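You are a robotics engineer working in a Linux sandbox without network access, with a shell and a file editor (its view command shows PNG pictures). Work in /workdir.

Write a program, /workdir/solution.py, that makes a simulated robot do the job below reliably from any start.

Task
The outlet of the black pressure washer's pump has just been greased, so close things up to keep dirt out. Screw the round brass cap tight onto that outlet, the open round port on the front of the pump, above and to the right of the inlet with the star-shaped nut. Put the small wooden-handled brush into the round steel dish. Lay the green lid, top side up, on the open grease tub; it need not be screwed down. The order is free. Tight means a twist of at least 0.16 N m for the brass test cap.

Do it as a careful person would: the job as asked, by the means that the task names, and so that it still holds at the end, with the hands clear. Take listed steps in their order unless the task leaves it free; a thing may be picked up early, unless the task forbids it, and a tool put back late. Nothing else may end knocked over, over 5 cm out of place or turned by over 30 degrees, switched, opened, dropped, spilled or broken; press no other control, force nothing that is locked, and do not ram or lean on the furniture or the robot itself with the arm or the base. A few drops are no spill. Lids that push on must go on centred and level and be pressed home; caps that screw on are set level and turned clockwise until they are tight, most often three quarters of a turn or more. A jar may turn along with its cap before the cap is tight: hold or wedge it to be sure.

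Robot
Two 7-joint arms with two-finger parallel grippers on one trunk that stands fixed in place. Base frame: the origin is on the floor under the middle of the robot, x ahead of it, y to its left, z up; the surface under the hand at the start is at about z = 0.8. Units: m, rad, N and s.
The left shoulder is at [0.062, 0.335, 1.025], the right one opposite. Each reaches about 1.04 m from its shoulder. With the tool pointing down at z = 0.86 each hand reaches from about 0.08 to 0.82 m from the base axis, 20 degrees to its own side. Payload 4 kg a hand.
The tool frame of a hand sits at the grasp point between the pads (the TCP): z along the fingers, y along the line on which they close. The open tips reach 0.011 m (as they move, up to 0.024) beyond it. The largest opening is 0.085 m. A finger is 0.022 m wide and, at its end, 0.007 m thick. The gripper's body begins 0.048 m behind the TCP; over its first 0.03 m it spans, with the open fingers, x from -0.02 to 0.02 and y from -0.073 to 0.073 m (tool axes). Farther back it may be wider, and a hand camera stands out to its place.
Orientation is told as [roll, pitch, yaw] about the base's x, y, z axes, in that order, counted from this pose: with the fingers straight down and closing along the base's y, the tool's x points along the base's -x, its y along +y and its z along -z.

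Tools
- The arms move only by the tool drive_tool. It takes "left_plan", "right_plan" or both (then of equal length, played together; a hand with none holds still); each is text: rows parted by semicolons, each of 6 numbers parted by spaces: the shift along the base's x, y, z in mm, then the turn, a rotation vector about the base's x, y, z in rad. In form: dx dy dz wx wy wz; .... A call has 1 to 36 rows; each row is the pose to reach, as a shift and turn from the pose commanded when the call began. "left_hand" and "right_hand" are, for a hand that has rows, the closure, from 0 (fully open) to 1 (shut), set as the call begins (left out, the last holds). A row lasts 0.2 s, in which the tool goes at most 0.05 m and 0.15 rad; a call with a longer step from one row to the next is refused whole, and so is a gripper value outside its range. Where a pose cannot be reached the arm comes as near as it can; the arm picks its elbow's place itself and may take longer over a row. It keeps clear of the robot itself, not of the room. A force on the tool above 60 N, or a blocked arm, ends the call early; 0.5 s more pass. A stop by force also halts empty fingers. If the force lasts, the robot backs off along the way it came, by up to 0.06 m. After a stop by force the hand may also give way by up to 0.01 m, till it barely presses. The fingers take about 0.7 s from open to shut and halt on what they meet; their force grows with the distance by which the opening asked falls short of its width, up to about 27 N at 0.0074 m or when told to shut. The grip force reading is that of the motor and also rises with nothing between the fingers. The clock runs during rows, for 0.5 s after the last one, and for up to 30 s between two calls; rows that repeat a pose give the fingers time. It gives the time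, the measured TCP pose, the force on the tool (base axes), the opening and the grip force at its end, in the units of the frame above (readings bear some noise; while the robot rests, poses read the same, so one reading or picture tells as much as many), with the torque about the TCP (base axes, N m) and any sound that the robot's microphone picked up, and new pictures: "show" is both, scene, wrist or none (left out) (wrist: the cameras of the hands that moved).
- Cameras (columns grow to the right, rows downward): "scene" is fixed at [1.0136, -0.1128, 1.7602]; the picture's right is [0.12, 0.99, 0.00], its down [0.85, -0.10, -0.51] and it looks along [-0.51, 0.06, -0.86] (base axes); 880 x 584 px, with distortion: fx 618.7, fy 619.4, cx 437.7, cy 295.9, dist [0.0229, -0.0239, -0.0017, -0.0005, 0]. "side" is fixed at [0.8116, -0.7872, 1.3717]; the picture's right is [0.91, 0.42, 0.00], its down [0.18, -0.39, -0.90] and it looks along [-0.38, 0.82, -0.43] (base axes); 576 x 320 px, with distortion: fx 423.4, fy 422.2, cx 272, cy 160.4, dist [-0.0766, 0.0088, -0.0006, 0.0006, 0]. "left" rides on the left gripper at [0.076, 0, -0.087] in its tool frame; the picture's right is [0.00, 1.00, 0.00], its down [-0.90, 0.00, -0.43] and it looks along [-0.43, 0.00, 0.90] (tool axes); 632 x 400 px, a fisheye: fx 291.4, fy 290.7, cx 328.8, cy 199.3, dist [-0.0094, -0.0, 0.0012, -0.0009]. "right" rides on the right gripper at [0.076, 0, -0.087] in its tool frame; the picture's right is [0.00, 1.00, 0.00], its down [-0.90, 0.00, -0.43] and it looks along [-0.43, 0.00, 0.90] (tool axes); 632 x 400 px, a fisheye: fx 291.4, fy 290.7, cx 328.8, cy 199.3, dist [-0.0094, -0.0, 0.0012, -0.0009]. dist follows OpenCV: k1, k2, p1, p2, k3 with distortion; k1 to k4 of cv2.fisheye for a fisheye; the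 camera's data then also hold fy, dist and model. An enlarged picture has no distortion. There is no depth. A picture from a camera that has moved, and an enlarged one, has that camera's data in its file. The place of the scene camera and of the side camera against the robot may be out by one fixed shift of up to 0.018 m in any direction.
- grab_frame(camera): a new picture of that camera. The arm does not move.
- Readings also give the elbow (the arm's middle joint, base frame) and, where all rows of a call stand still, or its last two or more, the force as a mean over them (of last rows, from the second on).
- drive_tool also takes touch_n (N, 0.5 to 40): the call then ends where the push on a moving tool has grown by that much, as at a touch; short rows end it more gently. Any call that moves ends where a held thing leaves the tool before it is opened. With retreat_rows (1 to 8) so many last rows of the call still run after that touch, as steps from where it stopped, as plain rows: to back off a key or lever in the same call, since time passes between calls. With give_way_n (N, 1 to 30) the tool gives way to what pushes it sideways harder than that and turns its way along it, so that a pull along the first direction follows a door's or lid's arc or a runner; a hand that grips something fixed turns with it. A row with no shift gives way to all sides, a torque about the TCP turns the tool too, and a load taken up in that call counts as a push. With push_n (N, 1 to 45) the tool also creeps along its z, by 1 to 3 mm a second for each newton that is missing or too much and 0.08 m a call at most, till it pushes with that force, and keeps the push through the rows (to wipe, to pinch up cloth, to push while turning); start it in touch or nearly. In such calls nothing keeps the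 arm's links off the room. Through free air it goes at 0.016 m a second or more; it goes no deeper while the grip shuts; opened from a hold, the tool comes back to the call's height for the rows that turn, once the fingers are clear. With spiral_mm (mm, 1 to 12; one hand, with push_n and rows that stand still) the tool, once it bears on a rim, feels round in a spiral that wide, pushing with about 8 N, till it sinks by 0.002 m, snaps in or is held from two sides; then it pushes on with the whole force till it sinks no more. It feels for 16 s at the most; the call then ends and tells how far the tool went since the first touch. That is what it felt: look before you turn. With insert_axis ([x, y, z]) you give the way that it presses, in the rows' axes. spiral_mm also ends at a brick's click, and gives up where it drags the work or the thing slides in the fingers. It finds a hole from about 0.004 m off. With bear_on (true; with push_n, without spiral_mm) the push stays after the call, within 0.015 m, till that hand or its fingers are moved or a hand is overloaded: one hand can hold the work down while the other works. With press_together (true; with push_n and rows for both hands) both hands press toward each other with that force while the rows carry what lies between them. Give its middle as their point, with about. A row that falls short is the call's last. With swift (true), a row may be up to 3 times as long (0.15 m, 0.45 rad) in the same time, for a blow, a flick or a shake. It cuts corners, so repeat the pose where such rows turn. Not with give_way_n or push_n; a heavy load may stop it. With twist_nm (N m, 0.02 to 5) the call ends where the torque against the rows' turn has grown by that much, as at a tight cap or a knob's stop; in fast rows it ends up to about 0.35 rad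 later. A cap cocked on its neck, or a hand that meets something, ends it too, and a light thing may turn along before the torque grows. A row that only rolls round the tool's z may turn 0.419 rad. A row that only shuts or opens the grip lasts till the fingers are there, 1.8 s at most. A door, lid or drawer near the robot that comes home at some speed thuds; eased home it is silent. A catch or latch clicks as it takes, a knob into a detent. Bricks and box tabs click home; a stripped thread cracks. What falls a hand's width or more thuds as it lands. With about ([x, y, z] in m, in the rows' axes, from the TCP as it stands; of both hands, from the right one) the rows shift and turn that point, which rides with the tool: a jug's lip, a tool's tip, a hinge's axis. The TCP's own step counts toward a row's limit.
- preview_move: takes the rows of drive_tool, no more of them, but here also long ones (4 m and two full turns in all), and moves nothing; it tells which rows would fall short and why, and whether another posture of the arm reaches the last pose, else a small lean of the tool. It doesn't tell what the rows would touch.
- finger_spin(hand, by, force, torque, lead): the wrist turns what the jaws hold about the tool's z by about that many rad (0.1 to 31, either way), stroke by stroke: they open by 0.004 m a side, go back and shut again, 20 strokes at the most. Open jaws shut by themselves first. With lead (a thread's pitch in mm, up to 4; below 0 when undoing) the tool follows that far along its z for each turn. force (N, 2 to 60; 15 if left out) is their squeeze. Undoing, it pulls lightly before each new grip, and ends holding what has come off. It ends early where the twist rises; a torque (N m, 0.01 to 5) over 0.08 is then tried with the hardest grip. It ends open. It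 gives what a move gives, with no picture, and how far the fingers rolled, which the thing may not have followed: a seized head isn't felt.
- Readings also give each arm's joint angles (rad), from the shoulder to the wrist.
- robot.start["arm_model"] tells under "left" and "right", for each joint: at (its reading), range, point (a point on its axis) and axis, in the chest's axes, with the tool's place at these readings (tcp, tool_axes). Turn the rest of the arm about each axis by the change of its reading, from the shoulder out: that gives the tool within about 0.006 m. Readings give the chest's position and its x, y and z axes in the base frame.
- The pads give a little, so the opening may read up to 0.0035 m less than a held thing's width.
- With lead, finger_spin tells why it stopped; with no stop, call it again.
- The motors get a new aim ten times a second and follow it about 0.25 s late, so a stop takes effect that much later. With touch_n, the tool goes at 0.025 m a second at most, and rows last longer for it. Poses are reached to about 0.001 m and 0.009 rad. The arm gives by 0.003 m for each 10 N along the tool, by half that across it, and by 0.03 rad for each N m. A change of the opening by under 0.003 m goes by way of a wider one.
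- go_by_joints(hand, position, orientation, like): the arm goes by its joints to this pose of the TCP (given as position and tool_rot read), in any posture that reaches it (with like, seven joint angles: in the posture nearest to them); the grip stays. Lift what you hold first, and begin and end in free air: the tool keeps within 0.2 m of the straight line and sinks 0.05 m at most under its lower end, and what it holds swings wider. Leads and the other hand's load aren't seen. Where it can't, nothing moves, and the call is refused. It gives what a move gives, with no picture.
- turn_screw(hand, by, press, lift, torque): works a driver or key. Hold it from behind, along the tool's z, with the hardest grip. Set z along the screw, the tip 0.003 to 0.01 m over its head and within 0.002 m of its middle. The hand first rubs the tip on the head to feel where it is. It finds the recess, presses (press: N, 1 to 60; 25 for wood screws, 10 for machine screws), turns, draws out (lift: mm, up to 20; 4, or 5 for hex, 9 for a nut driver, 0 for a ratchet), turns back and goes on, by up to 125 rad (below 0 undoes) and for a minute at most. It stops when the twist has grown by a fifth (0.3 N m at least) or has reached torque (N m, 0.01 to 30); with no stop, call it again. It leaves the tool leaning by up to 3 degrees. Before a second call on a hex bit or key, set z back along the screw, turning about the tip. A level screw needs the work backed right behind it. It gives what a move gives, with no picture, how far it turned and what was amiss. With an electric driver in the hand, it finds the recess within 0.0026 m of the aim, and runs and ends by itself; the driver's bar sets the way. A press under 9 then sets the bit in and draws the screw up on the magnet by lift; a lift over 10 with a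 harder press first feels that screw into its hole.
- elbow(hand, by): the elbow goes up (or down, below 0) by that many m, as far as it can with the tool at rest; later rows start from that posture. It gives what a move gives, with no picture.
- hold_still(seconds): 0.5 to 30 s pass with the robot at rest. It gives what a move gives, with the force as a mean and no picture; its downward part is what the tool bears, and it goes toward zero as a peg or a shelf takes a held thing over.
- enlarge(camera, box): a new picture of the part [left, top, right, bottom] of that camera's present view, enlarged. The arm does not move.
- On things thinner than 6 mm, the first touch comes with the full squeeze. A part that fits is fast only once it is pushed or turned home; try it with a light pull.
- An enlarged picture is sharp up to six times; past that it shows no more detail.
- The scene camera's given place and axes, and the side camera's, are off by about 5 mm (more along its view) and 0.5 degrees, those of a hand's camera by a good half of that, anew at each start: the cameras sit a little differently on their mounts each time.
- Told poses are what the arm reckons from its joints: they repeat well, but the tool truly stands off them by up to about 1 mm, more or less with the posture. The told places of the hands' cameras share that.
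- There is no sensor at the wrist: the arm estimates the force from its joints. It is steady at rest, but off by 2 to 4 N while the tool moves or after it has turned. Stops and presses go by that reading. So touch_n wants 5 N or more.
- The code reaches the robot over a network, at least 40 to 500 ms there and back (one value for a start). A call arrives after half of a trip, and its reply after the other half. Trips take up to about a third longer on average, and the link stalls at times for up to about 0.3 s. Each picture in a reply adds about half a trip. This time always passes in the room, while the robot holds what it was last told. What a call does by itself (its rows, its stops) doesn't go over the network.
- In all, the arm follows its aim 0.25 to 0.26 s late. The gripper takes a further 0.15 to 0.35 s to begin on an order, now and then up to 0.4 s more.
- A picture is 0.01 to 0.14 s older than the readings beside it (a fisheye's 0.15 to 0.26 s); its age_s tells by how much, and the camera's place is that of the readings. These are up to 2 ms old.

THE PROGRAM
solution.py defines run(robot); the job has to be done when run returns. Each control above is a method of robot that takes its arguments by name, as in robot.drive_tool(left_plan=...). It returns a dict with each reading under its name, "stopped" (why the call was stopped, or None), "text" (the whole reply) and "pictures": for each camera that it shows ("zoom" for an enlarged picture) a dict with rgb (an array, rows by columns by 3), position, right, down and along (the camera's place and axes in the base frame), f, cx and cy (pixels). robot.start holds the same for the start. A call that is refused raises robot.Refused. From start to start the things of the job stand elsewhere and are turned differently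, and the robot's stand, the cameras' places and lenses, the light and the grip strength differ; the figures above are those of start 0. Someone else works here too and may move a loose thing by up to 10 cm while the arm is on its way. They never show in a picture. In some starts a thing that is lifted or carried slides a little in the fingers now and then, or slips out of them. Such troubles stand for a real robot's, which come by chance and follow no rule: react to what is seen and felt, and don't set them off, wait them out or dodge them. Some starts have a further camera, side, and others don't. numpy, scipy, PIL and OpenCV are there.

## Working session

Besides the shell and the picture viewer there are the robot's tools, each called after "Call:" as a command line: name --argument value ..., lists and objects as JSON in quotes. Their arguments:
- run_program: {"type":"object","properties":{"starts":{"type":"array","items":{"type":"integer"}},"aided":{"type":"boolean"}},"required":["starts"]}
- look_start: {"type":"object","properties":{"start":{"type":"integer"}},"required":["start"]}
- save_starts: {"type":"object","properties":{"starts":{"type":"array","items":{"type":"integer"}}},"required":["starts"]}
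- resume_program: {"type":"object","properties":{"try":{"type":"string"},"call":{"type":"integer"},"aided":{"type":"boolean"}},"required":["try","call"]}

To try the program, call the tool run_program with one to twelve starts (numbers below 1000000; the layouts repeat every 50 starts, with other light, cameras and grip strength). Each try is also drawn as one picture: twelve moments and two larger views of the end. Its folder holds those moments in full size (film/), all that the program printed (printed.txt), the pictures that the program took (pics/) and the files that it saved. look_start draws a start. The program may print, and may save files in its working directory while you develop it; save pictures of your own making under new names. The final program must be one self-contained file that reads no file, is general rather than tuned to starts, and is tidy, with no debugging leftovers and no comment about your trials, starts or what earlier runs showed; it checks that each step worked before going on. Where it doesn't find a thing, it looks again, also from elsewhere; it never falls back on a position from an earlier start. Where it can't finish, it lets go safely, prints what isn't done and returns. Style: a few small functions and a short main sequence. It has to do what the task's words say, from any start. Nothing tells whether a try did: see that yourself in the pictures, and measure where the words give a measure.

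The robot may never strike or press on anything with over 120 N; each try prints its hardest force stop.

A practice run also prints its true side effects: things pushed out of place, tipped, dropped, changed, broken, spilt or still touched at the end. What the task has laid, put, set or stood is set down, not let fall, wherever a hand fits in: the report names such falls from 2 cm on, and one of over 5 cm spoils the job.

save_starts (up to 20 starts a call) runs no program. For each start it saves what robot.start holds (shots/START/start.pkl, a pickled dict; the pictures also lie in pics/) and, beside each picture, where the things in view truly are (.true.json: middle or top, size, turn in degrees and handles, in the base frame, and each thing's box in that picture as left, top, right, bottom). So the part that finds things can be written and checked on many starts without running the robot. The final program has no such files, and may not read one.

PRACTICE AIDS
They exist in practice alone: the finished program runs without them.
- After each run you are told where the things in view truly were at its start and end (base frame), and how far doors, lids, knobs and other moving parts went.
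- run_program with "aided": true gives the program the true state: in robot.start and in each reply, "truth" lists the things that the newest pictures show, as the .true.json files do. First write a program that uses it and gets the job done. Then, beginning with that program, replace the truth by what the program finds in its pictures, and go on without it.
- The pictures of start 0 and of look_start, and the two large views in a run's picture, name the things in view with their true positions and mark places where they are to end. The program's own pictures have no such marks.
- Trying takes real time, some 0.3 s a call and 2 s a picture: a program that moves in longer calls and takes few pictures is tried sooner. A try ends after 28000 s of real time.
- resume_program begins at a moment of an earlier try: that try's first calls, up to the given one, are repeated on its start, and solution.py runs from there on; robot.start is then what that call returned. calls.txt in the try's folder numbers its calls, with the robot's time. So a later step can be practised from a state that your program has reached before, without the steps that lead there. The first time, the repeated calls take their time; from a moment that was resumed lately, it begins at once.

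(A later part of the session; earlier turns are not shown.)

View /workdir/view/a.png

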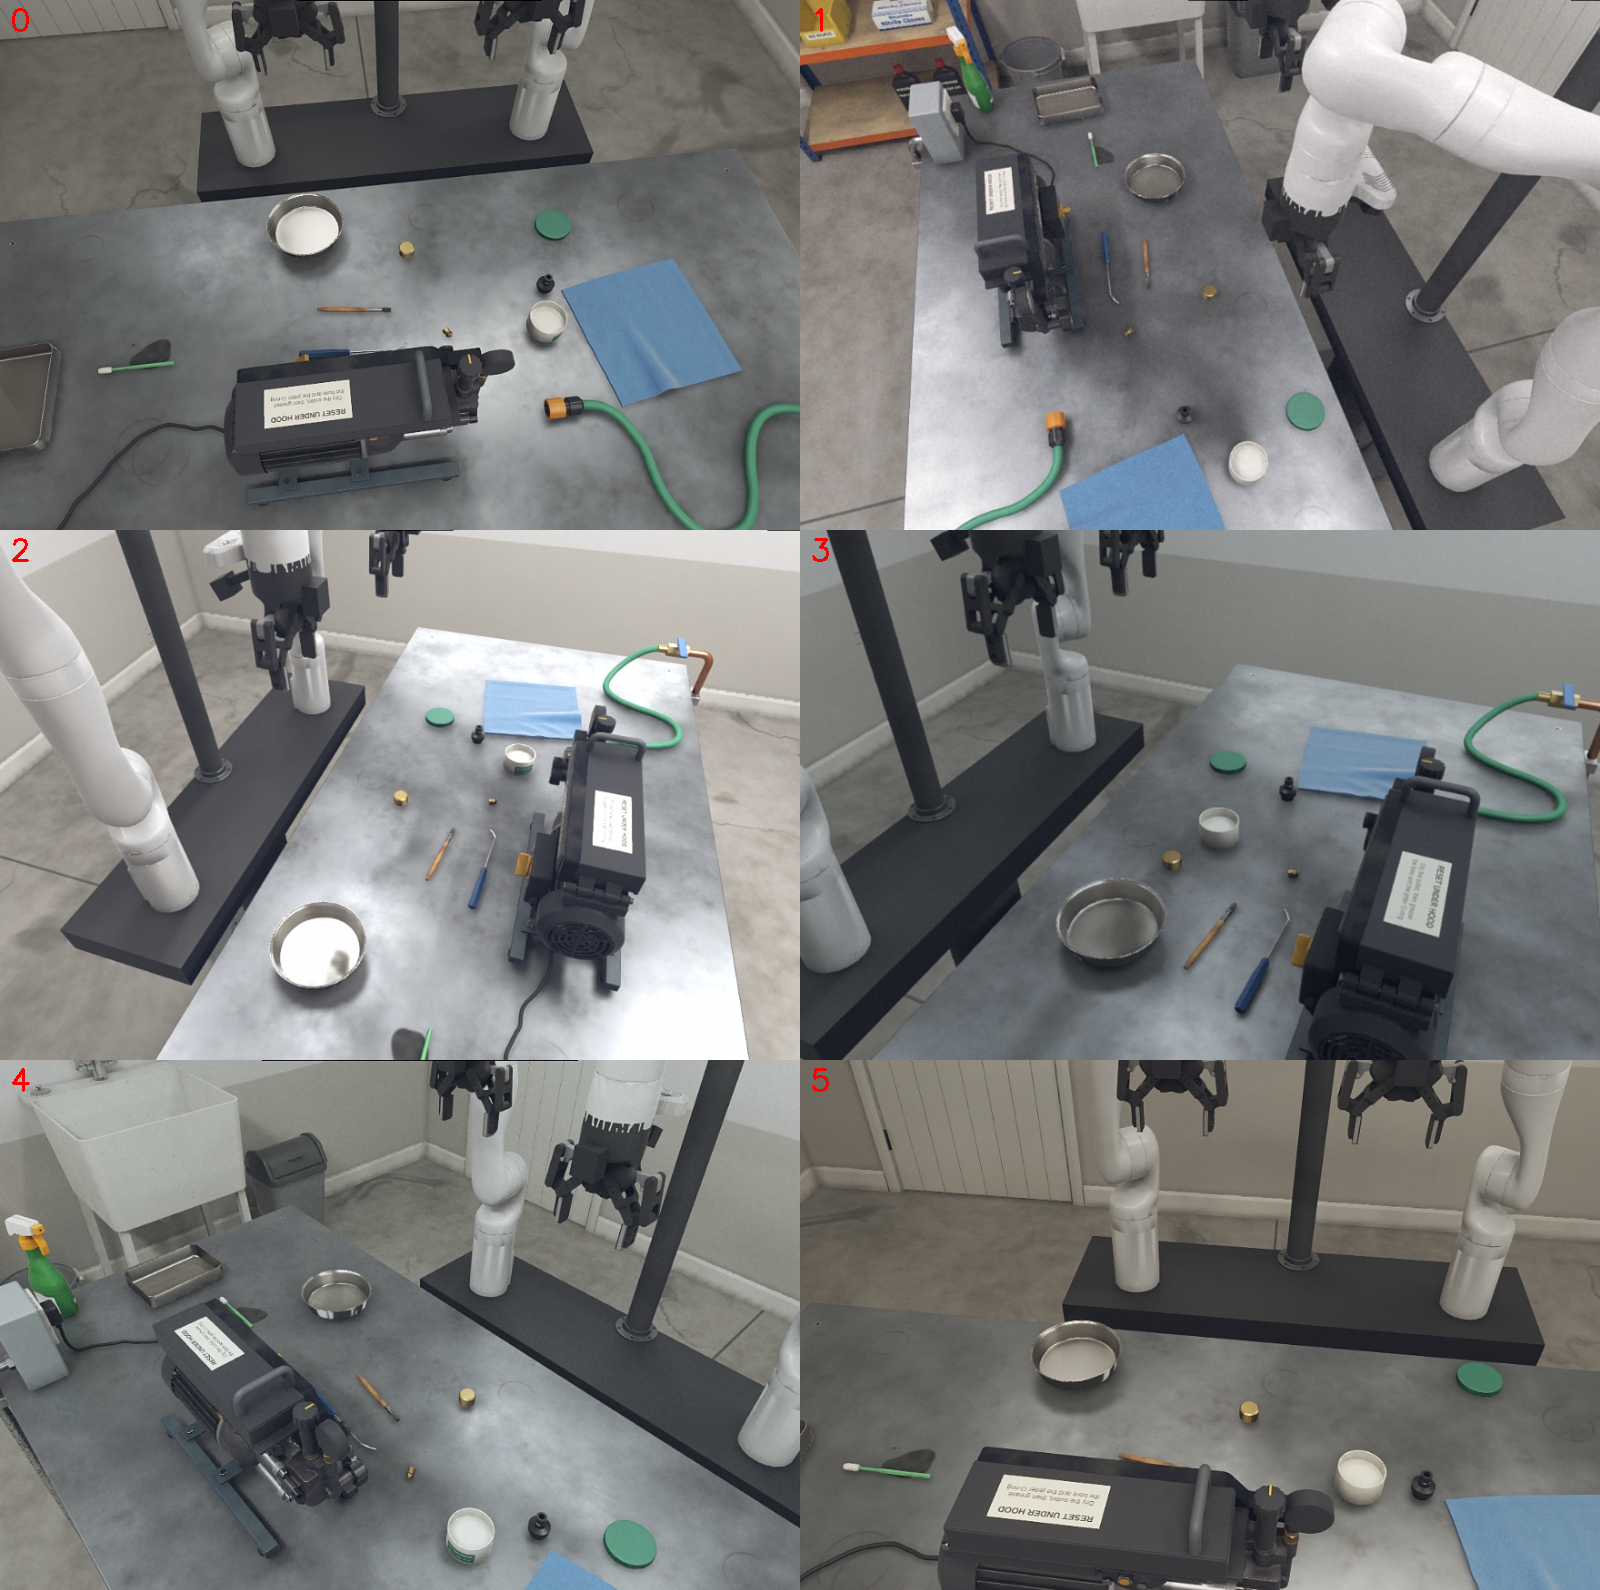

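View /workdir/view/b.png

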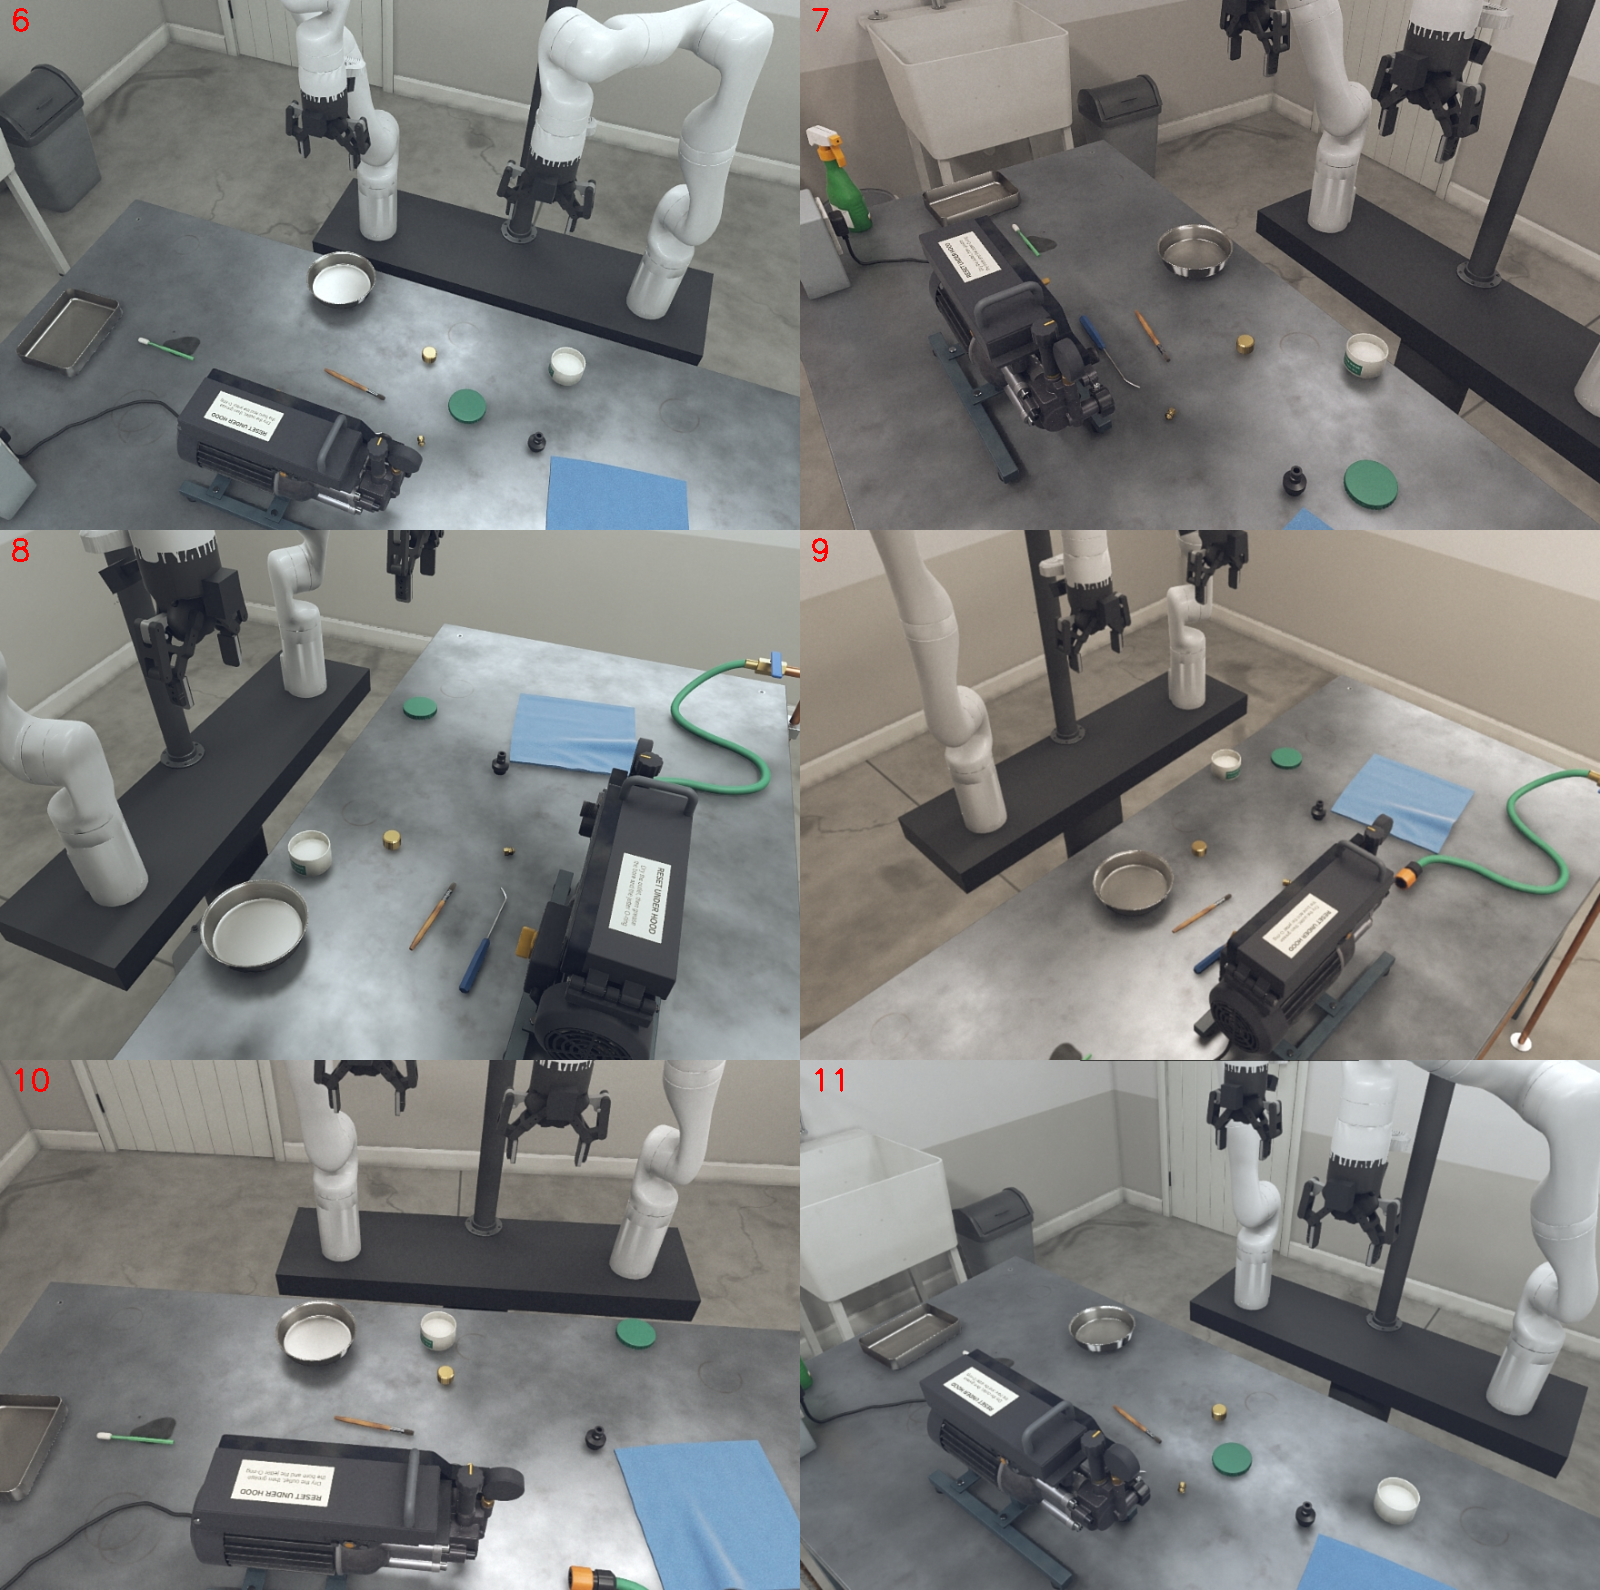

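```bash
cd /workdir; python3 - <<'E'
import json,glob
for i in (8,17):
    T={}
    for f in glob.glob(f'shots/{i}/pics/*.true.json'):
        for t in json.load(open(f))['things']: T[t['name']]=t
    for n in T:
        if n in('pressure knob','inlet swivel nut','inlet screen','brass jetter'): print(T[n])
E
```

```text
{'name': 'pressure knob', 'centre': [0.816, -0.087, 1.031], 'handles': [[0.816, -0.087, 1.053]], 'moves': 'turns', 'axis': [0.0, 0.0, -1.0], 'pivot': [0.816, -0.087, 1.048], 'now': 0.0, 'shut_open': [0.0, 270.0], 'box': [260, 352, 285, 381]}
{'name': 'inlet swivel nut', 'centre': [0.764, -0.069, 0.911], 'handles': [[0.762, -0.069, 0.911]], 'moves': 'turns', 'axis': [1.0, 0.0, 0.0], 'pivot': [0.763, -0.069, 0.911], 'now': -0.0, 'shut_open': [0.0, 360.0], 'box': [278, 287, 301, 310]}
{'name': 'inlet screen', 'centre': [0.764, -0.069, 0.911], 'size': [0.024, 0.024, 0.007], 'yaw': -90.0, 'tilt': 90, 'foot_top_z': [0.899, 0.923], 'box': [284, 293, 296, 299]}
{'name': 'brass jetter', 'centre': [0.657, -0.069, 0.806], 'size': [0.013, 0.013, 0.018], 'yaw': 28.0, 'tilt': 94, 'foot_top_z': [0.799, 0.814], 'box': [287, 214, 296, 224]}
{'name': 'pressure knob', 'centre': [0.766, -0.087, 1.031], 'handles': [[0.766, -0.087, 1.053]], 'moves': 'turns', 'axis': [0.0, 0.0, -1.0], 'pivot': [0.766, -0.087, 1.048], 'now': 0.0, 'shut_open': [0.0, 270.0], 'box': [229, 333, 259, 371]}
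{'name': 'inlet swivel nut', 'centre': [0.714, -0.069, 0.911], 'handles': [[0.712, -0.069, 0.911]], 'moves': 'turns', 'axis': [1.0, 0.0, 0.0], 'pivot': [0.713, -0.069, 0.911], 'now': -0.0, 'shut_open': [0.0, 360.0], 'box': [252, 266, 277, 289]}
{'name': 'brass jetter', 'centre': [0.607, -0.069, 0.806], 'size': [0.013, 0.013, 0.018], 'yaw': 28.0, 'tilt': 94, 'foot_top_z': [0.799, 0.814], 'box': [263, 192, 272, 201]}
```

```bash
cd /workdir; cat > dev/base.py <<'E'
import numpy as np, cv2, pickle
from scipy.spatial.transform import Rotation as Rot
DOWN = np.diag([-1.0, 1.0, -1.0])
def rv(v): return Rot.from_rotvec(v).as_matrix()
def rz(a): return rv([0,0,a])
def ry(a): return rv([0,a,0])
def rx(a): return rv([a,0,0])
class Arm:
    def __init__(s, robot, side):
        s.robot=robot; s.side=side; s.take(robot.start)
    def take(s,r):
        s.r=r; s.p=np.array(r[s.side+'_position']); s.R=Rot.from_euler('xyz',r[s.side+'_tool_rot']).as_matrix()@DOWN
        return r
    def rows(s,p,R,step=0.04,turn=0.13,n=1):
        d=np.array(p)-s.p; w=Rot.from_matrix(R@s.R.T).as_rotvec()
        n=int(max(n,np.ceil(np.linalg.norm(d)/step),np.ceil(np.linalg.norm(w)/turn)))
        return '; '.join(' '.join(f'{v:.4f}' for v in (*(d*1000*k/n),*(w*k/n))) for k in range(1,n+1))
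    def go(s,p=None,R=None,hand=None,step=0.04,turn=0.13,n=1,**kw):
        p=s.p if p is None else p; R=s.R if R is None else R
        kw[s.side+'_plan']=s.rows(p,R,step,turn,n)
        if hand is not None: kw[s.side+'_hand']=hand
        r=s.take(s.robot.drive_tool(**kw))
        s.log('go',r,np.round(np.array(p)-s.p,4),np.round(Rot.from_matrix(R@s.R.T).as_rotvec(),3))
        return r
    def log(s,what,r,*a):
        k=s.side
        print(what,k,'t',r['time_s'],'p',r[k+'_position'],'rot',r[k+'_tool_rot'],'F',r[k+'_wrist_force'],'M',r[k+'_moment'],'w',r[k+'_gripper_width'],'g',r[k+'_grip_force'],'q',r[k+'_joint angles'],'el',r[k+'_elbow'],'stop',r['stopped'],*a)
def truth(r):
    t=r['truth']
    return t
E
cat > dev/e1.py <<'E'
def run(robot):
    print(robot.start['truth'])
    import os; print(os.getcwd(), os.listdir('.'))
    A=Arm(robot,'right'); L=Arm(robot,'left')
    shots=[]
    def shot():
        r=robot.grab_frame(camera='right'); shots.append((A.p.copy(),A.R.copy(),r['pictures']['right'])); print(r['text']); print(r.get('truth'))
    L.go([0.3,0.35,1.2])
    A.go([0.5,-0.05,1.05],ry(-0.8)@DOWN); shot()
    A.go([0.58,-0.0,0.97],ry(-np.pi/2)@DOWN); shot()
    r=robot.enlarge(camera='right',box=[230,20,430,200]); print(r['text']); print({k:v for k,v in r['pictures']['zoom'].items() if k!='rgb'})
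    A.go([0.64,-0.0,0.96],ry(-np.pi/2)@DOWN,show='both'); shot()
    robot.grab_frame(camera='side')
    A.go([0.62,-0.0,0.96],rx(1.5)@ry(-np.pi/2)@DOWN,show='both'); shot()
    A.go([0.62,-0.0,0.96],rx(3.0)@ry(-np.pi/2)@DOWN,show='both'); shot()
    robot.grab_frame(camera='side')
    pickle.dump(shots,open('shots.pkl','wb'))
E
cat dev/base.py dev/e1.py > solution.py
```

```text
(no output)
```

Call:
run_program --starts '[0]' --aided true

```text
start 0: the program ran to its end; ended at 20 s after 14 calls; force stops 0; side effects: none; picture: runs/003_start0/film.png
truly, at the start (base frame, m): small grease brush middle [0.536, -0.135, 0.804], turned 82.0 degrees; parts dish top [0.353, -0.213, 0.814], turned 177.0 degrees; pressure washer middle [0.774, -0.125, 0.929], turned -90.0 degrees; lid of the grease tub middle [0.397, 0.284, 0.805], turned 148.0 degrees; tub of silicone grease middle [0.614, 0.209, 0.82], turned 137.0 degrees; steel parts dish middle [0.353, -0.213, 0.821], turned 177.0 degrees; brass test cap middle [0.42, -0.02, 0.809], turned -90.0 degrees; hose nipple for the inlet middle [0.535, 0.23, 0.821], turned -90.0 degrees; washer switch middle [0.684, -0.222, 0.929], turned to 0.0 degrees (shut 0.0, open 90.0)
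truly, at the end (base frame, m): small grease brush middle [0.536, -0.135, 0.804], turned 82.0 degrees; parts dish top [0.353, -0.213, 0.814], turned 177.0 degrees; pressure washer middle [0.774, -0.125, 0.929], turned -90.0 degrees; lid of the grease tub middle [0.397, 0.284, 0.805], turned 148.0 degrees; tub of silicone grease middle [0.614, 0.209, 0.82], turned 137.0 degrees; inlet swivel nut middle [0.714, 0.031, 0.911], turned to -0.0 degrees (shut 0.0, open 360.0); inlet screen middle [0.714, 0.031, 0.911], turned -90.0 degrees; brass jetter middle [0.607, 0.03, 0.806], turned 28.0 degrees; gauge needle middle [0.751, 0.055, 1.029], turned to -0.0 degrees (shut 0.0, open 270.0); pressure knob middle [0.766, 0.012, 1.031], turned to 0.0 degrees (shut 0.0, open 270.0); washer hood middle [0.76, -0.145, 1.023], turned to -0.0 degrees (shut 0.0, open 100.0); washer switch middle [0.684, -0.222, 0.929], turned to 0.0 degrees (shut 0.0, open 90.0); bent steel pick middle [0.617, -0.142, 0.805], turned 86.0 degrees; brass test cap middle [0.42, -0.02, 0.809], turned -90.0 degrees; release sleeve of the hose coupler middle [0.77, 0.183, 0.817], slid to -0.0 (shut 0.0, open 0.005); hose nipple for the inlet middle [0.535, 0.23, 0.821], turned -90.0 degrees
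truly, parts that move: washer switch turns from 0 (shut) to 90 (open) degrees: 0 at the start, 0 to 0 on the way, 0 at the end; inlet swivel nut turns from 0 (shut) to 360 (open) degrees: -0 at the start, -0 to -0 on the way, -0 at the end; pressure knob turns from 0 (shut) to 270 (open) degrees: 0 at the start, 0 to 0 on the way, 0 at the end; washer hood turns from 0 (shut) to 100 (open) degrees: -0 at the start, -0 to -0 on the way, -0 at the end; upper middle drawer of the work bench slides from 0 (shut) to 360 (open) mm: 0 at the start, 0 to 0 on the way, 0 at the end; release sleeve of the hose coupler slides from 0 (shut) to 5 (open) mm: -0 at the start, -0 to -0 on the way, -0 at the end; gauge needle turns from 0 (shut) to 270 (open) degrees: -0 at the start, -0 to -0 on the way, -0 at the end
]}, {'name': 'parts dish', 'top': [0.353, -0.213, 0.814], 'size': [0.094, 0.094], 'yaw': 177.0}, {'name': 'pressure washer', 'centre': [0.774, -0.125, 0.929], 'size': [0.403, 0.258, 0.17], 'yaw': -90.0, 'tilt': 90, 'foot_top_z': [0.8, 1.057]}, {'name': 'lid of the grease tub', 'centre': [0.397, 0.284, 0.805], 'size': [0.072, 0.071, 0.011], 'yaw': 148.0, 'tilt': 0, 'foot_top_z': [0.8, 0.811]}, {'name': 'tub of silicone grease', 'centre': [0.614, 0.209, 0.82], 'size': [0.066, 0.066, 0.04], 'yaw': 137.0, 'tilt': 0, 'foot_top_z': [0.8, 0.84]}, {'name': 'inlet swivel nut', 'centre': [0.714, 0.031, 0.911], 'handles': [[0.712, 0.031, 0.911]], 'moves': 'turns', 'axis': [1.0, 0.0, 0.0], 'pivot': [0.713, 0.031, 0.911], 'now': -0.0, 'shut_open': [0.0, 360.0]}, {'name': 'inlet screen', 'centre': [0.714, 0.031, 0.911], 'size': [0.024, 0.024, 0.007], 'yaw': -90.0, 'tilt': 90, 'foot_top_z': [0.899, 0.923]}, {'name': 'brass jetter', 'centre': [0.607, 0.03, 0.806], 'size': [0.013, 0.013,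 0.018], 'yaw': 28.0, 'tilt': 94, 'foot_top_z': [0.799, 0.814]}, {'name': 'gauge needle', 'centre': [0.751, 0.055, 1.029], 'moves': 'turns', 'axis': [1.0, 0.0, 0.0], 'pivot': [0.75, 0.052, 1.032], 'now': -0.0, 'shut_open': [0.0, 270.0]}, {'name': 'pressure knob', 'centre': [0.766, 0.012, 1.031], 'handles': [[0.766, 0.012, 1.053]], 'moves': 'turns', 'axis': [0.0, 0.0, -1.0], 'pivot': [0.766, 0.012, 1.048], 'now': 0.0, 'shut_open': [0.0, 270.0]}, {'name': 'washer hood', 'centre': [0.76, -0.145, 1.023], 'handles': [[0.782, -0.052, 1.074]], 'moves': 'turns', 'axis': [1.0, 0.0, 0.0], 'pivot': [0.776, -0.3, 1.0], 'now': -0.0, 'shut_open': [0.0, 100.0]}, {'name': 'washer switch', 'centre': [0.684, -0.222, 0.929], 'handles': [[0.678, -0.222, 0.929]], 'moves': 'turns', 'axis': [1.0, 0.0, 0.0], 'pivot': [0.691, -0.222, 0.929], 'now': 0.0, 'shut_open': [0.0, 90.0]}, {'name': 'bent steel pick', 'centre': [0.617, -0.142, 0.805], 'size': [0.195, 0.025, 0.016], 'yaw': 86.0, 'tilt': 22, 'foot_top_z': [0.793, 0.817]}, {'name': 'brass test cap', 'centre': [0.42, -0.02, 0.809], 'size': [0.03, 0.03, 0.019], 'yaw': -90.0, 'tilt': 0, 'foot_top_z': [0.8, 0.819]}, {'name': 'release sleeve of the hose coupler', 'centre': [0.77, 0.183, 0.817], 'handles': [[0.77, 0.183, 0.817]], 'moves': 'slides', 'axis': [0.0, 1.0, -0.01], 'now': -0.0, 'shut_open': [0.0, 0.005]}, {'name': 'hose nipple for the inlet', 'centre': [0.535, 0.23, 0.821], 'size': [0.032, 0.032, 0.042], 'yaw': -90.0, 'tilt': 0, 'foot_top_z': [0.8, 0.842]}]
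```

```bash
cd /workdir; ls -R runs/003_start0 | head -60; cat runs/003_start0/calls.txt | cut -c1-200; cut -c1-420 runs/003_start0/printed.txt | head -70
```

```text
runs/003_start0:
calls.txt
film
film.png
pics
printed.txt
shots.pkl
solution.py

runs/003_start0/film:
00_0s.png
01_0s.png
02_8s.png
03_8s.png
04_10s.png
05_10s.png
06_14s.png
07_14s.png
08_19s.png
09_19s.png
10_20s.png
11_20s.png

runs/003_start0/pics:
000_left.json
000_left.png
000_right.json
000_right.png
000_scene.json
000_scene.png
000_side.json
000_side.png
003_right.json
003_right.png
006_right.json
006_right.png
007_zoom.json
007_zoom.png
008_right.json
008_right.png
008_scene.json
008_scene.png
009_right.json
009_right.png
010_side.json
010_side.png
011_right.json
011_right.png
011_scene.json
011_scene.png
012_right.json
012_right.png
013_right.json
013_right.png
013_scene.json
013_scene.png
014_right.json
014_right.png
015_side.json
015_side.png
1 2.0 s drive_tool
2 4.4 s drive_tool
3 4.7 s grab_frame
4 7.7 s drive_tool
5 8.0 s grab_frame
6 8.5 s enlarge
7 9.9 s drive_tool
8 10.6 s grab_frame
9 11.1 s grab_frame
10 14.5 s drive_tool
11 15.2 s grab_frame
12 18.6 s drive_tool
13 19.3 s grab_frame
14 19.8 s grab_frame
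[{'name': 'small grease brush', 'centre': [0.536, -0.135, 0.804], 'size': [0.14, 0.009, 0.009], 'yaw': 82.0, 'tilt': 23, 'foot_top_z': [0.798, 0.811]}, {'name': 'parts dish', 'top': [0.353, -0.213, 0.814], 'size': [0.094, 0.094], 'yaw': 177.0}, {'name': 'pressure washer', 'centre': [0.774, -0.125, 0.929], 'size': [0.403, 0.258, 0.17], 'yaw': -90.0, 'tilt': 90, 'foot_top_z': [0.8, 1.057]}, {'name': 'lid of the grease 
/workdir/runs/003_start0 ['.link', 'solution.py', 'printed.txt', 'pics']
go left t 2.0 p [0.2997, 0.35, 1.2002] rot [-0.004, 0.0, -0.002] F [0.5, 1.4, 1.4] M [-0.18, 0.19, -0.13] w 0.0851 g 0.1 q [0.602, -0.206, 0.508, 1.52, 0.099, 1.799, 3.063] el [-0.005, 0.3822, 1.4369] stop None [ 0.0003  0.     -0.0002] [ 0.004 -0.001  0.002]
go right t 4.4 p [0.4996, -0.05, 1.0495] rot [-0.007, -0.797, -0.002] F [2.8, -1.5, -1.6] M [0.13, -0.04, 0.17] w 0.0851 g 0.0 q [1.044, 0.218, 0.162, 1.923, 0.972, 0.703, 1.567] el [0.1109, -0.2531, 1.435] stop None [0.0004 0.     0.0005] [ 0.005 -0.003  0.007]
taken
[{'name': 'small grease brush', 'centre': [0.536, -0.135, 0.804], 'size': [0.14, 0.009, 0.009], 'yaw': 82.0, 'tilt': 23, 'foot_top_z': [0.798, 0.811]}, {'name': 'parts dish', 'top': [0.353, -0.213, 0.814], 'size': [0.094, 0.094], 'yaw': 177.0}, {'name': 'pressure washer', 'centre': [0.774, -0.125, 0.929], 'size': [0.403, 0.258, 0.17], 'yaw': -90.0, 'tilt': 90, 'foot_top_z': [0.8, 1.057]}, {'name': 'lid of the grease 
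go right t 7.7 p [0.5801, 0.0003, 0.9703] rot [1.894, -1.569, -1.889] F [4.1, -1.1, -2.6] M [-0.1, -0.51, 0.24] w 0.0851 g 0.1 q [1.183, 0.932, 0.258, 2.051, 2.096, 1.306, 0.04] el [0.1931, -0.018, 1.2739] stop None [-0.0001 -0.0003 -0.0003] [-0.002  0.001 -0.005]
taken
[{'name': 'small grease brush', 'centre': [0.536, -0.135, 0.804], 'size': [0.14, 0.009, 0.009], 'yaw': 82.0, 'tilt': 23, 'foot_top_z': [0.798, 0.811]}, {'name': 'parts dish', 'top': [0.353, -0.213, 0.814], 'size': [0.094, 0.094], 'yaw': 177.0}, {'name': 'pressure washer', 'centre': [0.774, -0.125, 0.929], 'size': [0.403, 0.258, 0.17], 'yaw': -90.0, 'tilt': 90, 'foot_top_z': [0.8, 1.057]}, {'name': 'lid of the grease 
2.60 times; it has an f, cx and cy of its own
{'position': array([4.939e-01, 1.000e-04, 8.944e-01]), 'right': array([-0.0057,  1.    ,  0.004 ]), 'down': array([-0.4314, -0.0062,  0.9022]), 'along': array([0.9022, 0.0035, 0.4314]), 'f': 757.5, 'cx': 311.7, 'cy': 599.2, 'age_s': 0.203}
go right t 9.9 p [0.6402, -0.0001, 0.9601] rot [-2.21, -1.565, 2.21] F [4.4, -0.9, -2.5] M [0.0, -0.61, 0.32] w 0.0851 g 0.0 q [1.082, 0.984, 0.29, 1.923, 2.183, 1.232, 0.068] el [0.23, -0.0219, 1.2561] stop None [-0.0002  0.0001 -0.0001] [ 0.005  0.003 -0.   ]
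taken
[{'name': 'small grease brush', 'centre': [0.536, -0.135, 0.804], 'size': [0.14, 0.009, 0.009], 'yaw': 82.0, 'tilt': 23, 'foot_top_z': [0.798, 0.811]}, {'name': 'parts dish', 'top': [0.353, -0.213, 0.814], 'size': [0.094, 0.094], 'yaw': 177.0}, {'name': 'pressure washer', 'centre': [0.774, -0.125, 0.929], 'size': [0.403, 0.258, 0.17], 'yaw': -90.0, 'tilt': 90, 'foot_top_z': [0.8, 1.057]}, {'name': 'lid of the grease 
go right t 14.5 p [0.6199, -0.0002, 0.9599] rot [1.576, -0.072, -1.571] F [4.3, 1.8, -2.1] M [-0.16, -0.45, -0.04] w 0.0851 g 0.0 q [0.888, 0.965, -0.044, 1.957, 2.224, 1.471, -1.302] el [0.2822, -0.065, 1.2641] stop None [0.0001 0.0002 0.0001] [ 0.001  0.005 -0.   ]
taken
[{'name': 'small grease brush', 'centre': [0.536, -0.135, 0.804], 'size': [0.14, 0.009, 0.009], 'yaw': 82.0, 'tilt': 23, 'foot_top_z': [0.798, 0.811]}, {'name': 'parts dish', 'top': [0.353, -0.213, 0.814], 'size': [0.094, 0.094], 'yaw': 177.0}, {'name': 'pressure washer', 'centre': [0.774, -0.125, 0.929], 'size': [0.403, 0.258, 0.17], 'yaw': -90.0, 'tilt': 90, 'foot_top_z': [0.8, 1.057]}, {'name': 'lid of the grease 
go right t 18.6 p [0.6206, -0.0004, 0.96] rot [1.576, 1.431, -1.564] F [1.1, 3.1, -0.7] M [0.05, 0.01, -0.38] w 0.0851 g 0.0 q [0.646, 1.016, -0.391, 1.95, 2.339, 1.674, -2.623] el [0.3479, -0.12, 1.249] stop None [-0.0006  0.0004  0.    ] [-0.002  0.001 -0.002]
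taken
[{'name': 'small grease brush', 'centre': [0.536, -0.135, 0.804], 'size': [0.14, 0.009, 0.009], 'yaw': 82.0, 'tilt': 23, 'foot_top_z': [0.798, 0.811]}, {'name': 'parts dish', 'top': [0.353, -0.213, 0.814], 'size': [0.094, 0.094], 'yaw': 177.0}, {'name': 'pressure washer', 'centre': [0.774, -0.125, 0.929], 'size': [0.403, 0.258, 0.17], 'yaw': -90.0, 'tilt': 90, 'foot_top_z': [0.8, 1.057]}, {'name': 'lid of the grease 
```

View /workdir/runs/003_start0/film.png

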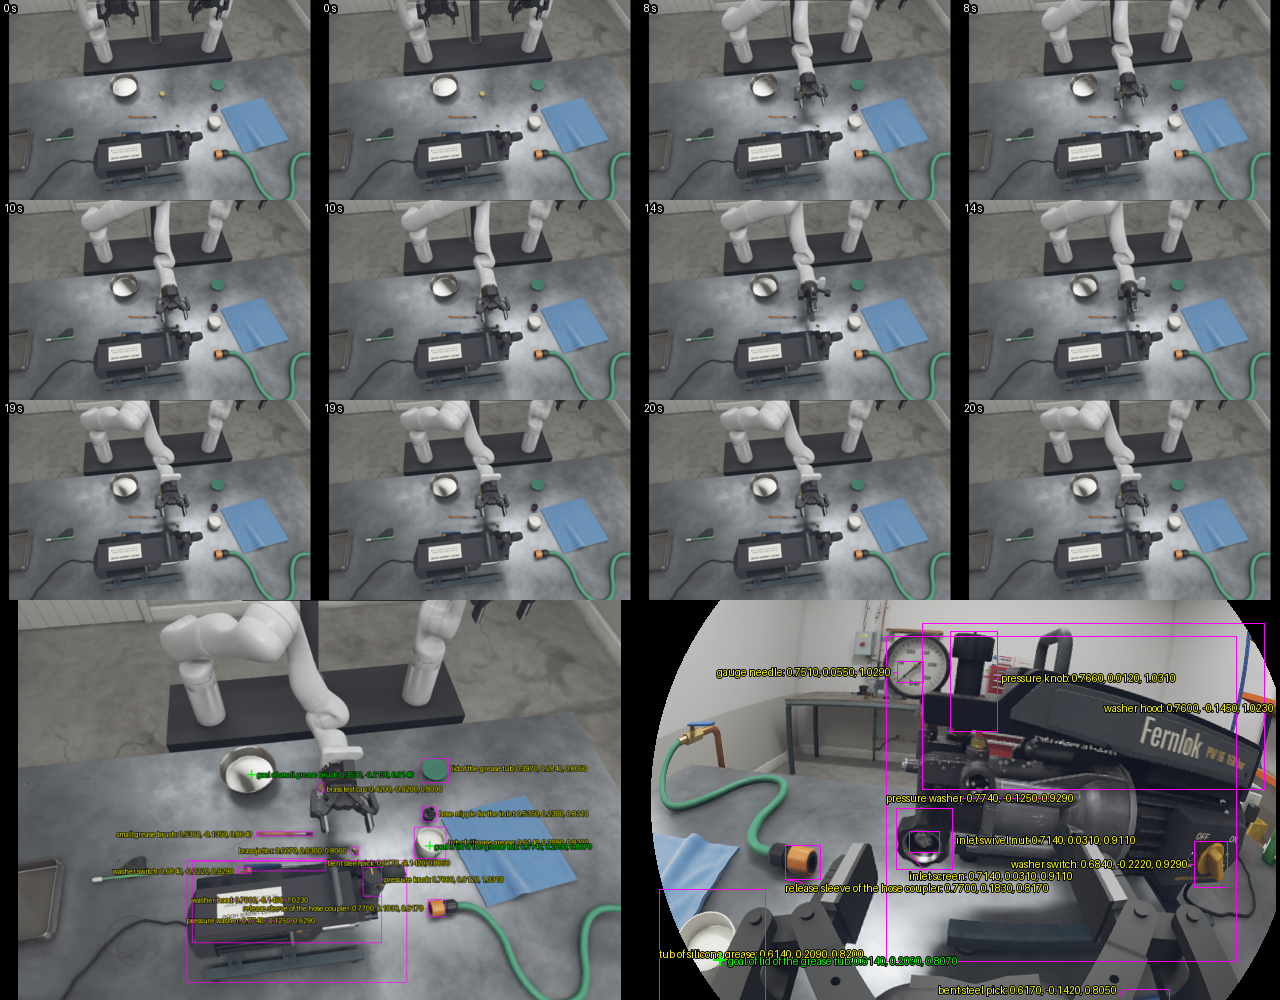

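```bash
cd /workdir/runs/003_start0/pics; python3 -c "
import cv2,numpy as np
f=lambda n:cv2.resize(cv2.imread(n),None,fx=1.3,fy=1.3,interpolation=cv2.INTER_CUBIC)
cv2.imwrite('/workdir/view/a.png',np.vstack([np.hstack([f('003_right.png'),f('006_right.png')]),np.hstack([f('009_right.png'),f('014_right.png')])]))
im=cv2.imread('014_right.png')[130:290,220:400]; im=cv2.resize(im,None,fx=5,fy=5,interpolation=cv2.INTER_CUBIC); im=(255*(im/255.)**0.6).astype('uint8')
im2=cv2.imread('009_right.png')[130:290,220:400][::-1,::-1]; im2=cv2.resize(im2,None,fx=5,fy=5,interpolation=cv2.INTER_CUBIC); im2=(255*(im2/255.)**0.6).astype('uint8')
cv2.imwrite('/workdir/view/b.png',np.hstack([im,im2]))
"
```

```text
(no output)
```

View /workdir/view/a.png

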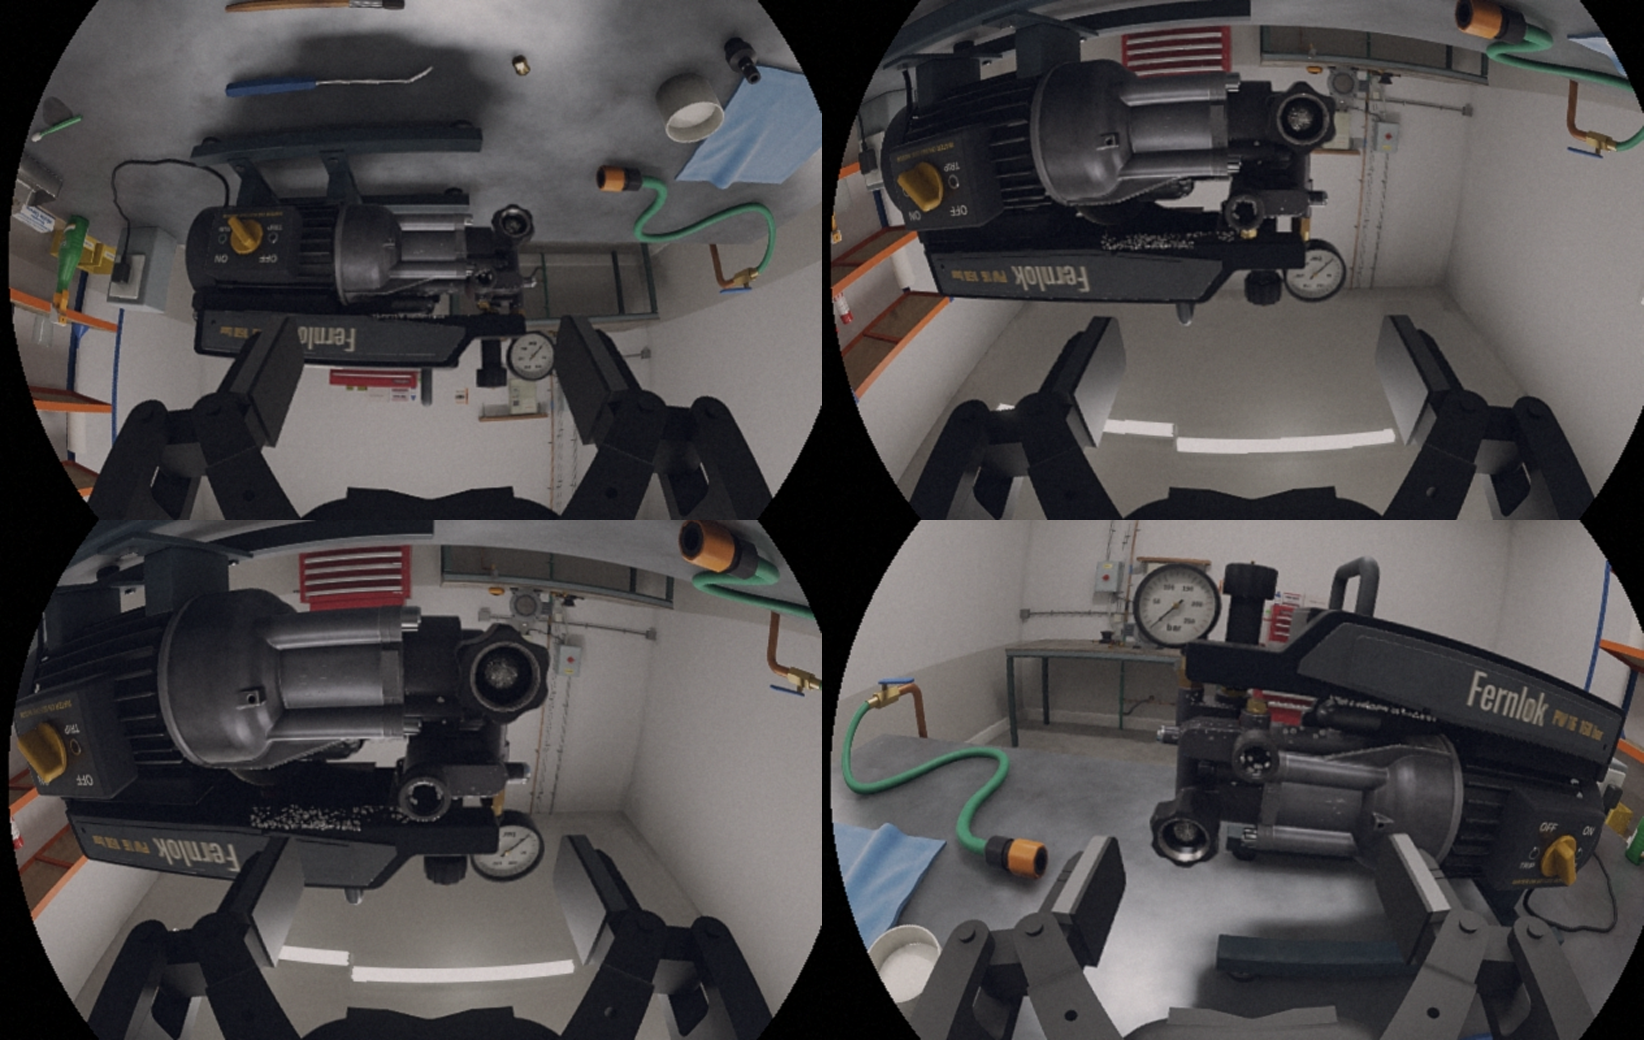

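View /workdir/view/b.png

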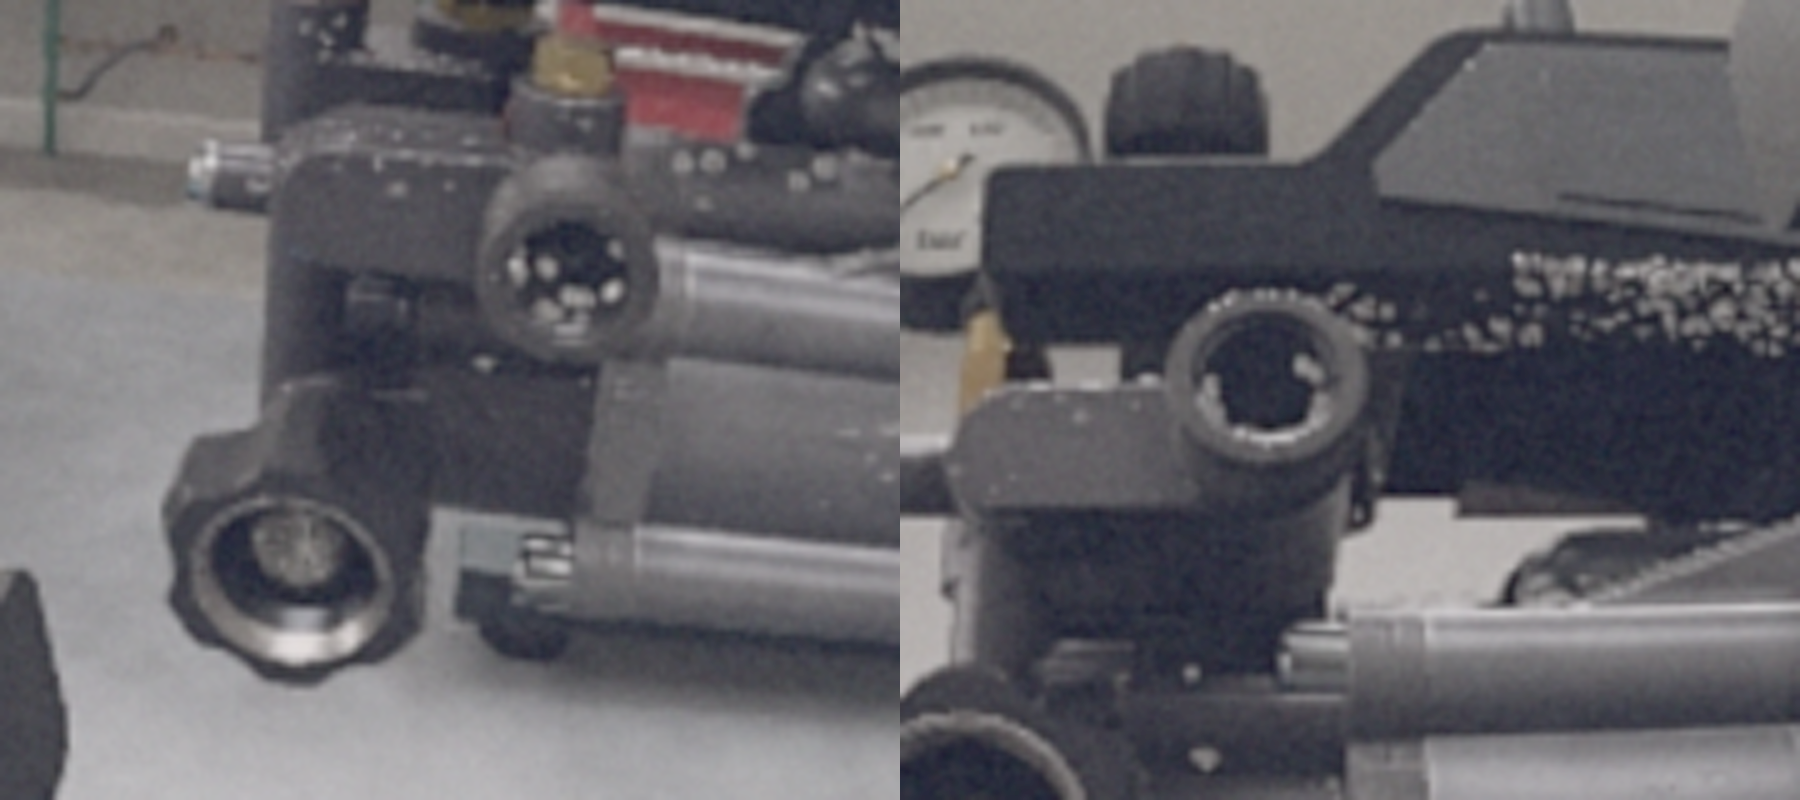

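```bash
cd /workdir; cat > dev/cam.py <<'E'
import numpy as np, cv2, json
def axes(c): return np.array([c['right'],c['down'],c['along']],float)
def project(c,P):
    q=(np.asarray(P,float)-c['position'])@axes(c).T
    x,y,z=q[...,0],q[...,1],q[...,2]
    d=c.get('dist'); m=c.get('model')
    if m=='fisheye':
        r=np.hypot(x,y)+1e-12; t=np.arctan2(r,z); t2=t*t
        s=t*(1+t2*(d[0]+t2*(d[1]+t2*(d[2]+t2*d[3]))))/r
        u,v=x*s,y*s
    else:
        u,v=x/z,y/z
        if d is not None:
            r2=u*u+v*v; k=1+r2*(d[0]+r2*(d[1]+r2*d[4]))
            u,v=u*k+2*d[2]*u*v+d[3]*(r2+2*u*u), v*k+d[2]*(r2+2*v*v)+2*d[3]*u*v
    return np.stack([c['f']*u+c['cx'],c.get('fy',c['f'])*v+c['cy']],-1)
def ray(c,uv):
    uv=np.asarray(uv,float).reshape(-1,1,2)
    K=np.array([[c['f'],0,c['cx']],[0,c.get('fy',c['f']),c['cy']],[0,0,1]])
    if c.get('model')=='fisheye': n=cv2.fisheye.undistortPoints(uv,K,np.array(c['dist'],float))
    else: n=cv2.undistortPoints(uv,K,np.array(c.get('dist',np.zeros(5)),float))
    d=np.c_[n.reshape(-1,2),np.ones(len(n))]@axes(c)
    return d/np.linalg.norm(d,axis=1,keepdims=True)
def tri(obs):
    A=np.zeros((3,3)); b=np.zeros(3)
    for c,uv in obs:
        d=ray(c,uv)[0]; M=np.eye(3)-np.outer(d,d); A+=M; b+=M@c['position']
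    return np.linalg.solve(A,b)
def load(stem):
    c=json.load(open(stem+'.json')); c={k:(np.array(v) if isinstance(v,list) else v) for k,v in c.items()}
    c['rgb']=cv2.imread(stem+'.png')[:,:,::-1].copy(); return c
E
python3 - <<'E'
import sys; sys.path.insert(0,'dev')
from cam import *
a=load('runs/003_start0/pics/014_right'); b=load('runs/003_start0/pics/009_right')
P=tri([(a,(333,185.6)),(b,(326,214))]); print(P, project(a,P),project(b,P))
P=tri([(a,(220+290/5-.4,130+580/5-.4)),(b,(503/1.3,(668-520)/1.3))]); print(P, project(a,P),project(b,P))
E
```

```text
[ 0.70420961 -0.00122293  0.96552276] [333.70938764 185.65480287] [326.75882374 213.9439019 ]
[0.71329901 0.03243867 0.90769295] [278.29866809 245.56422199] [387.87438853 113.82551394]
```

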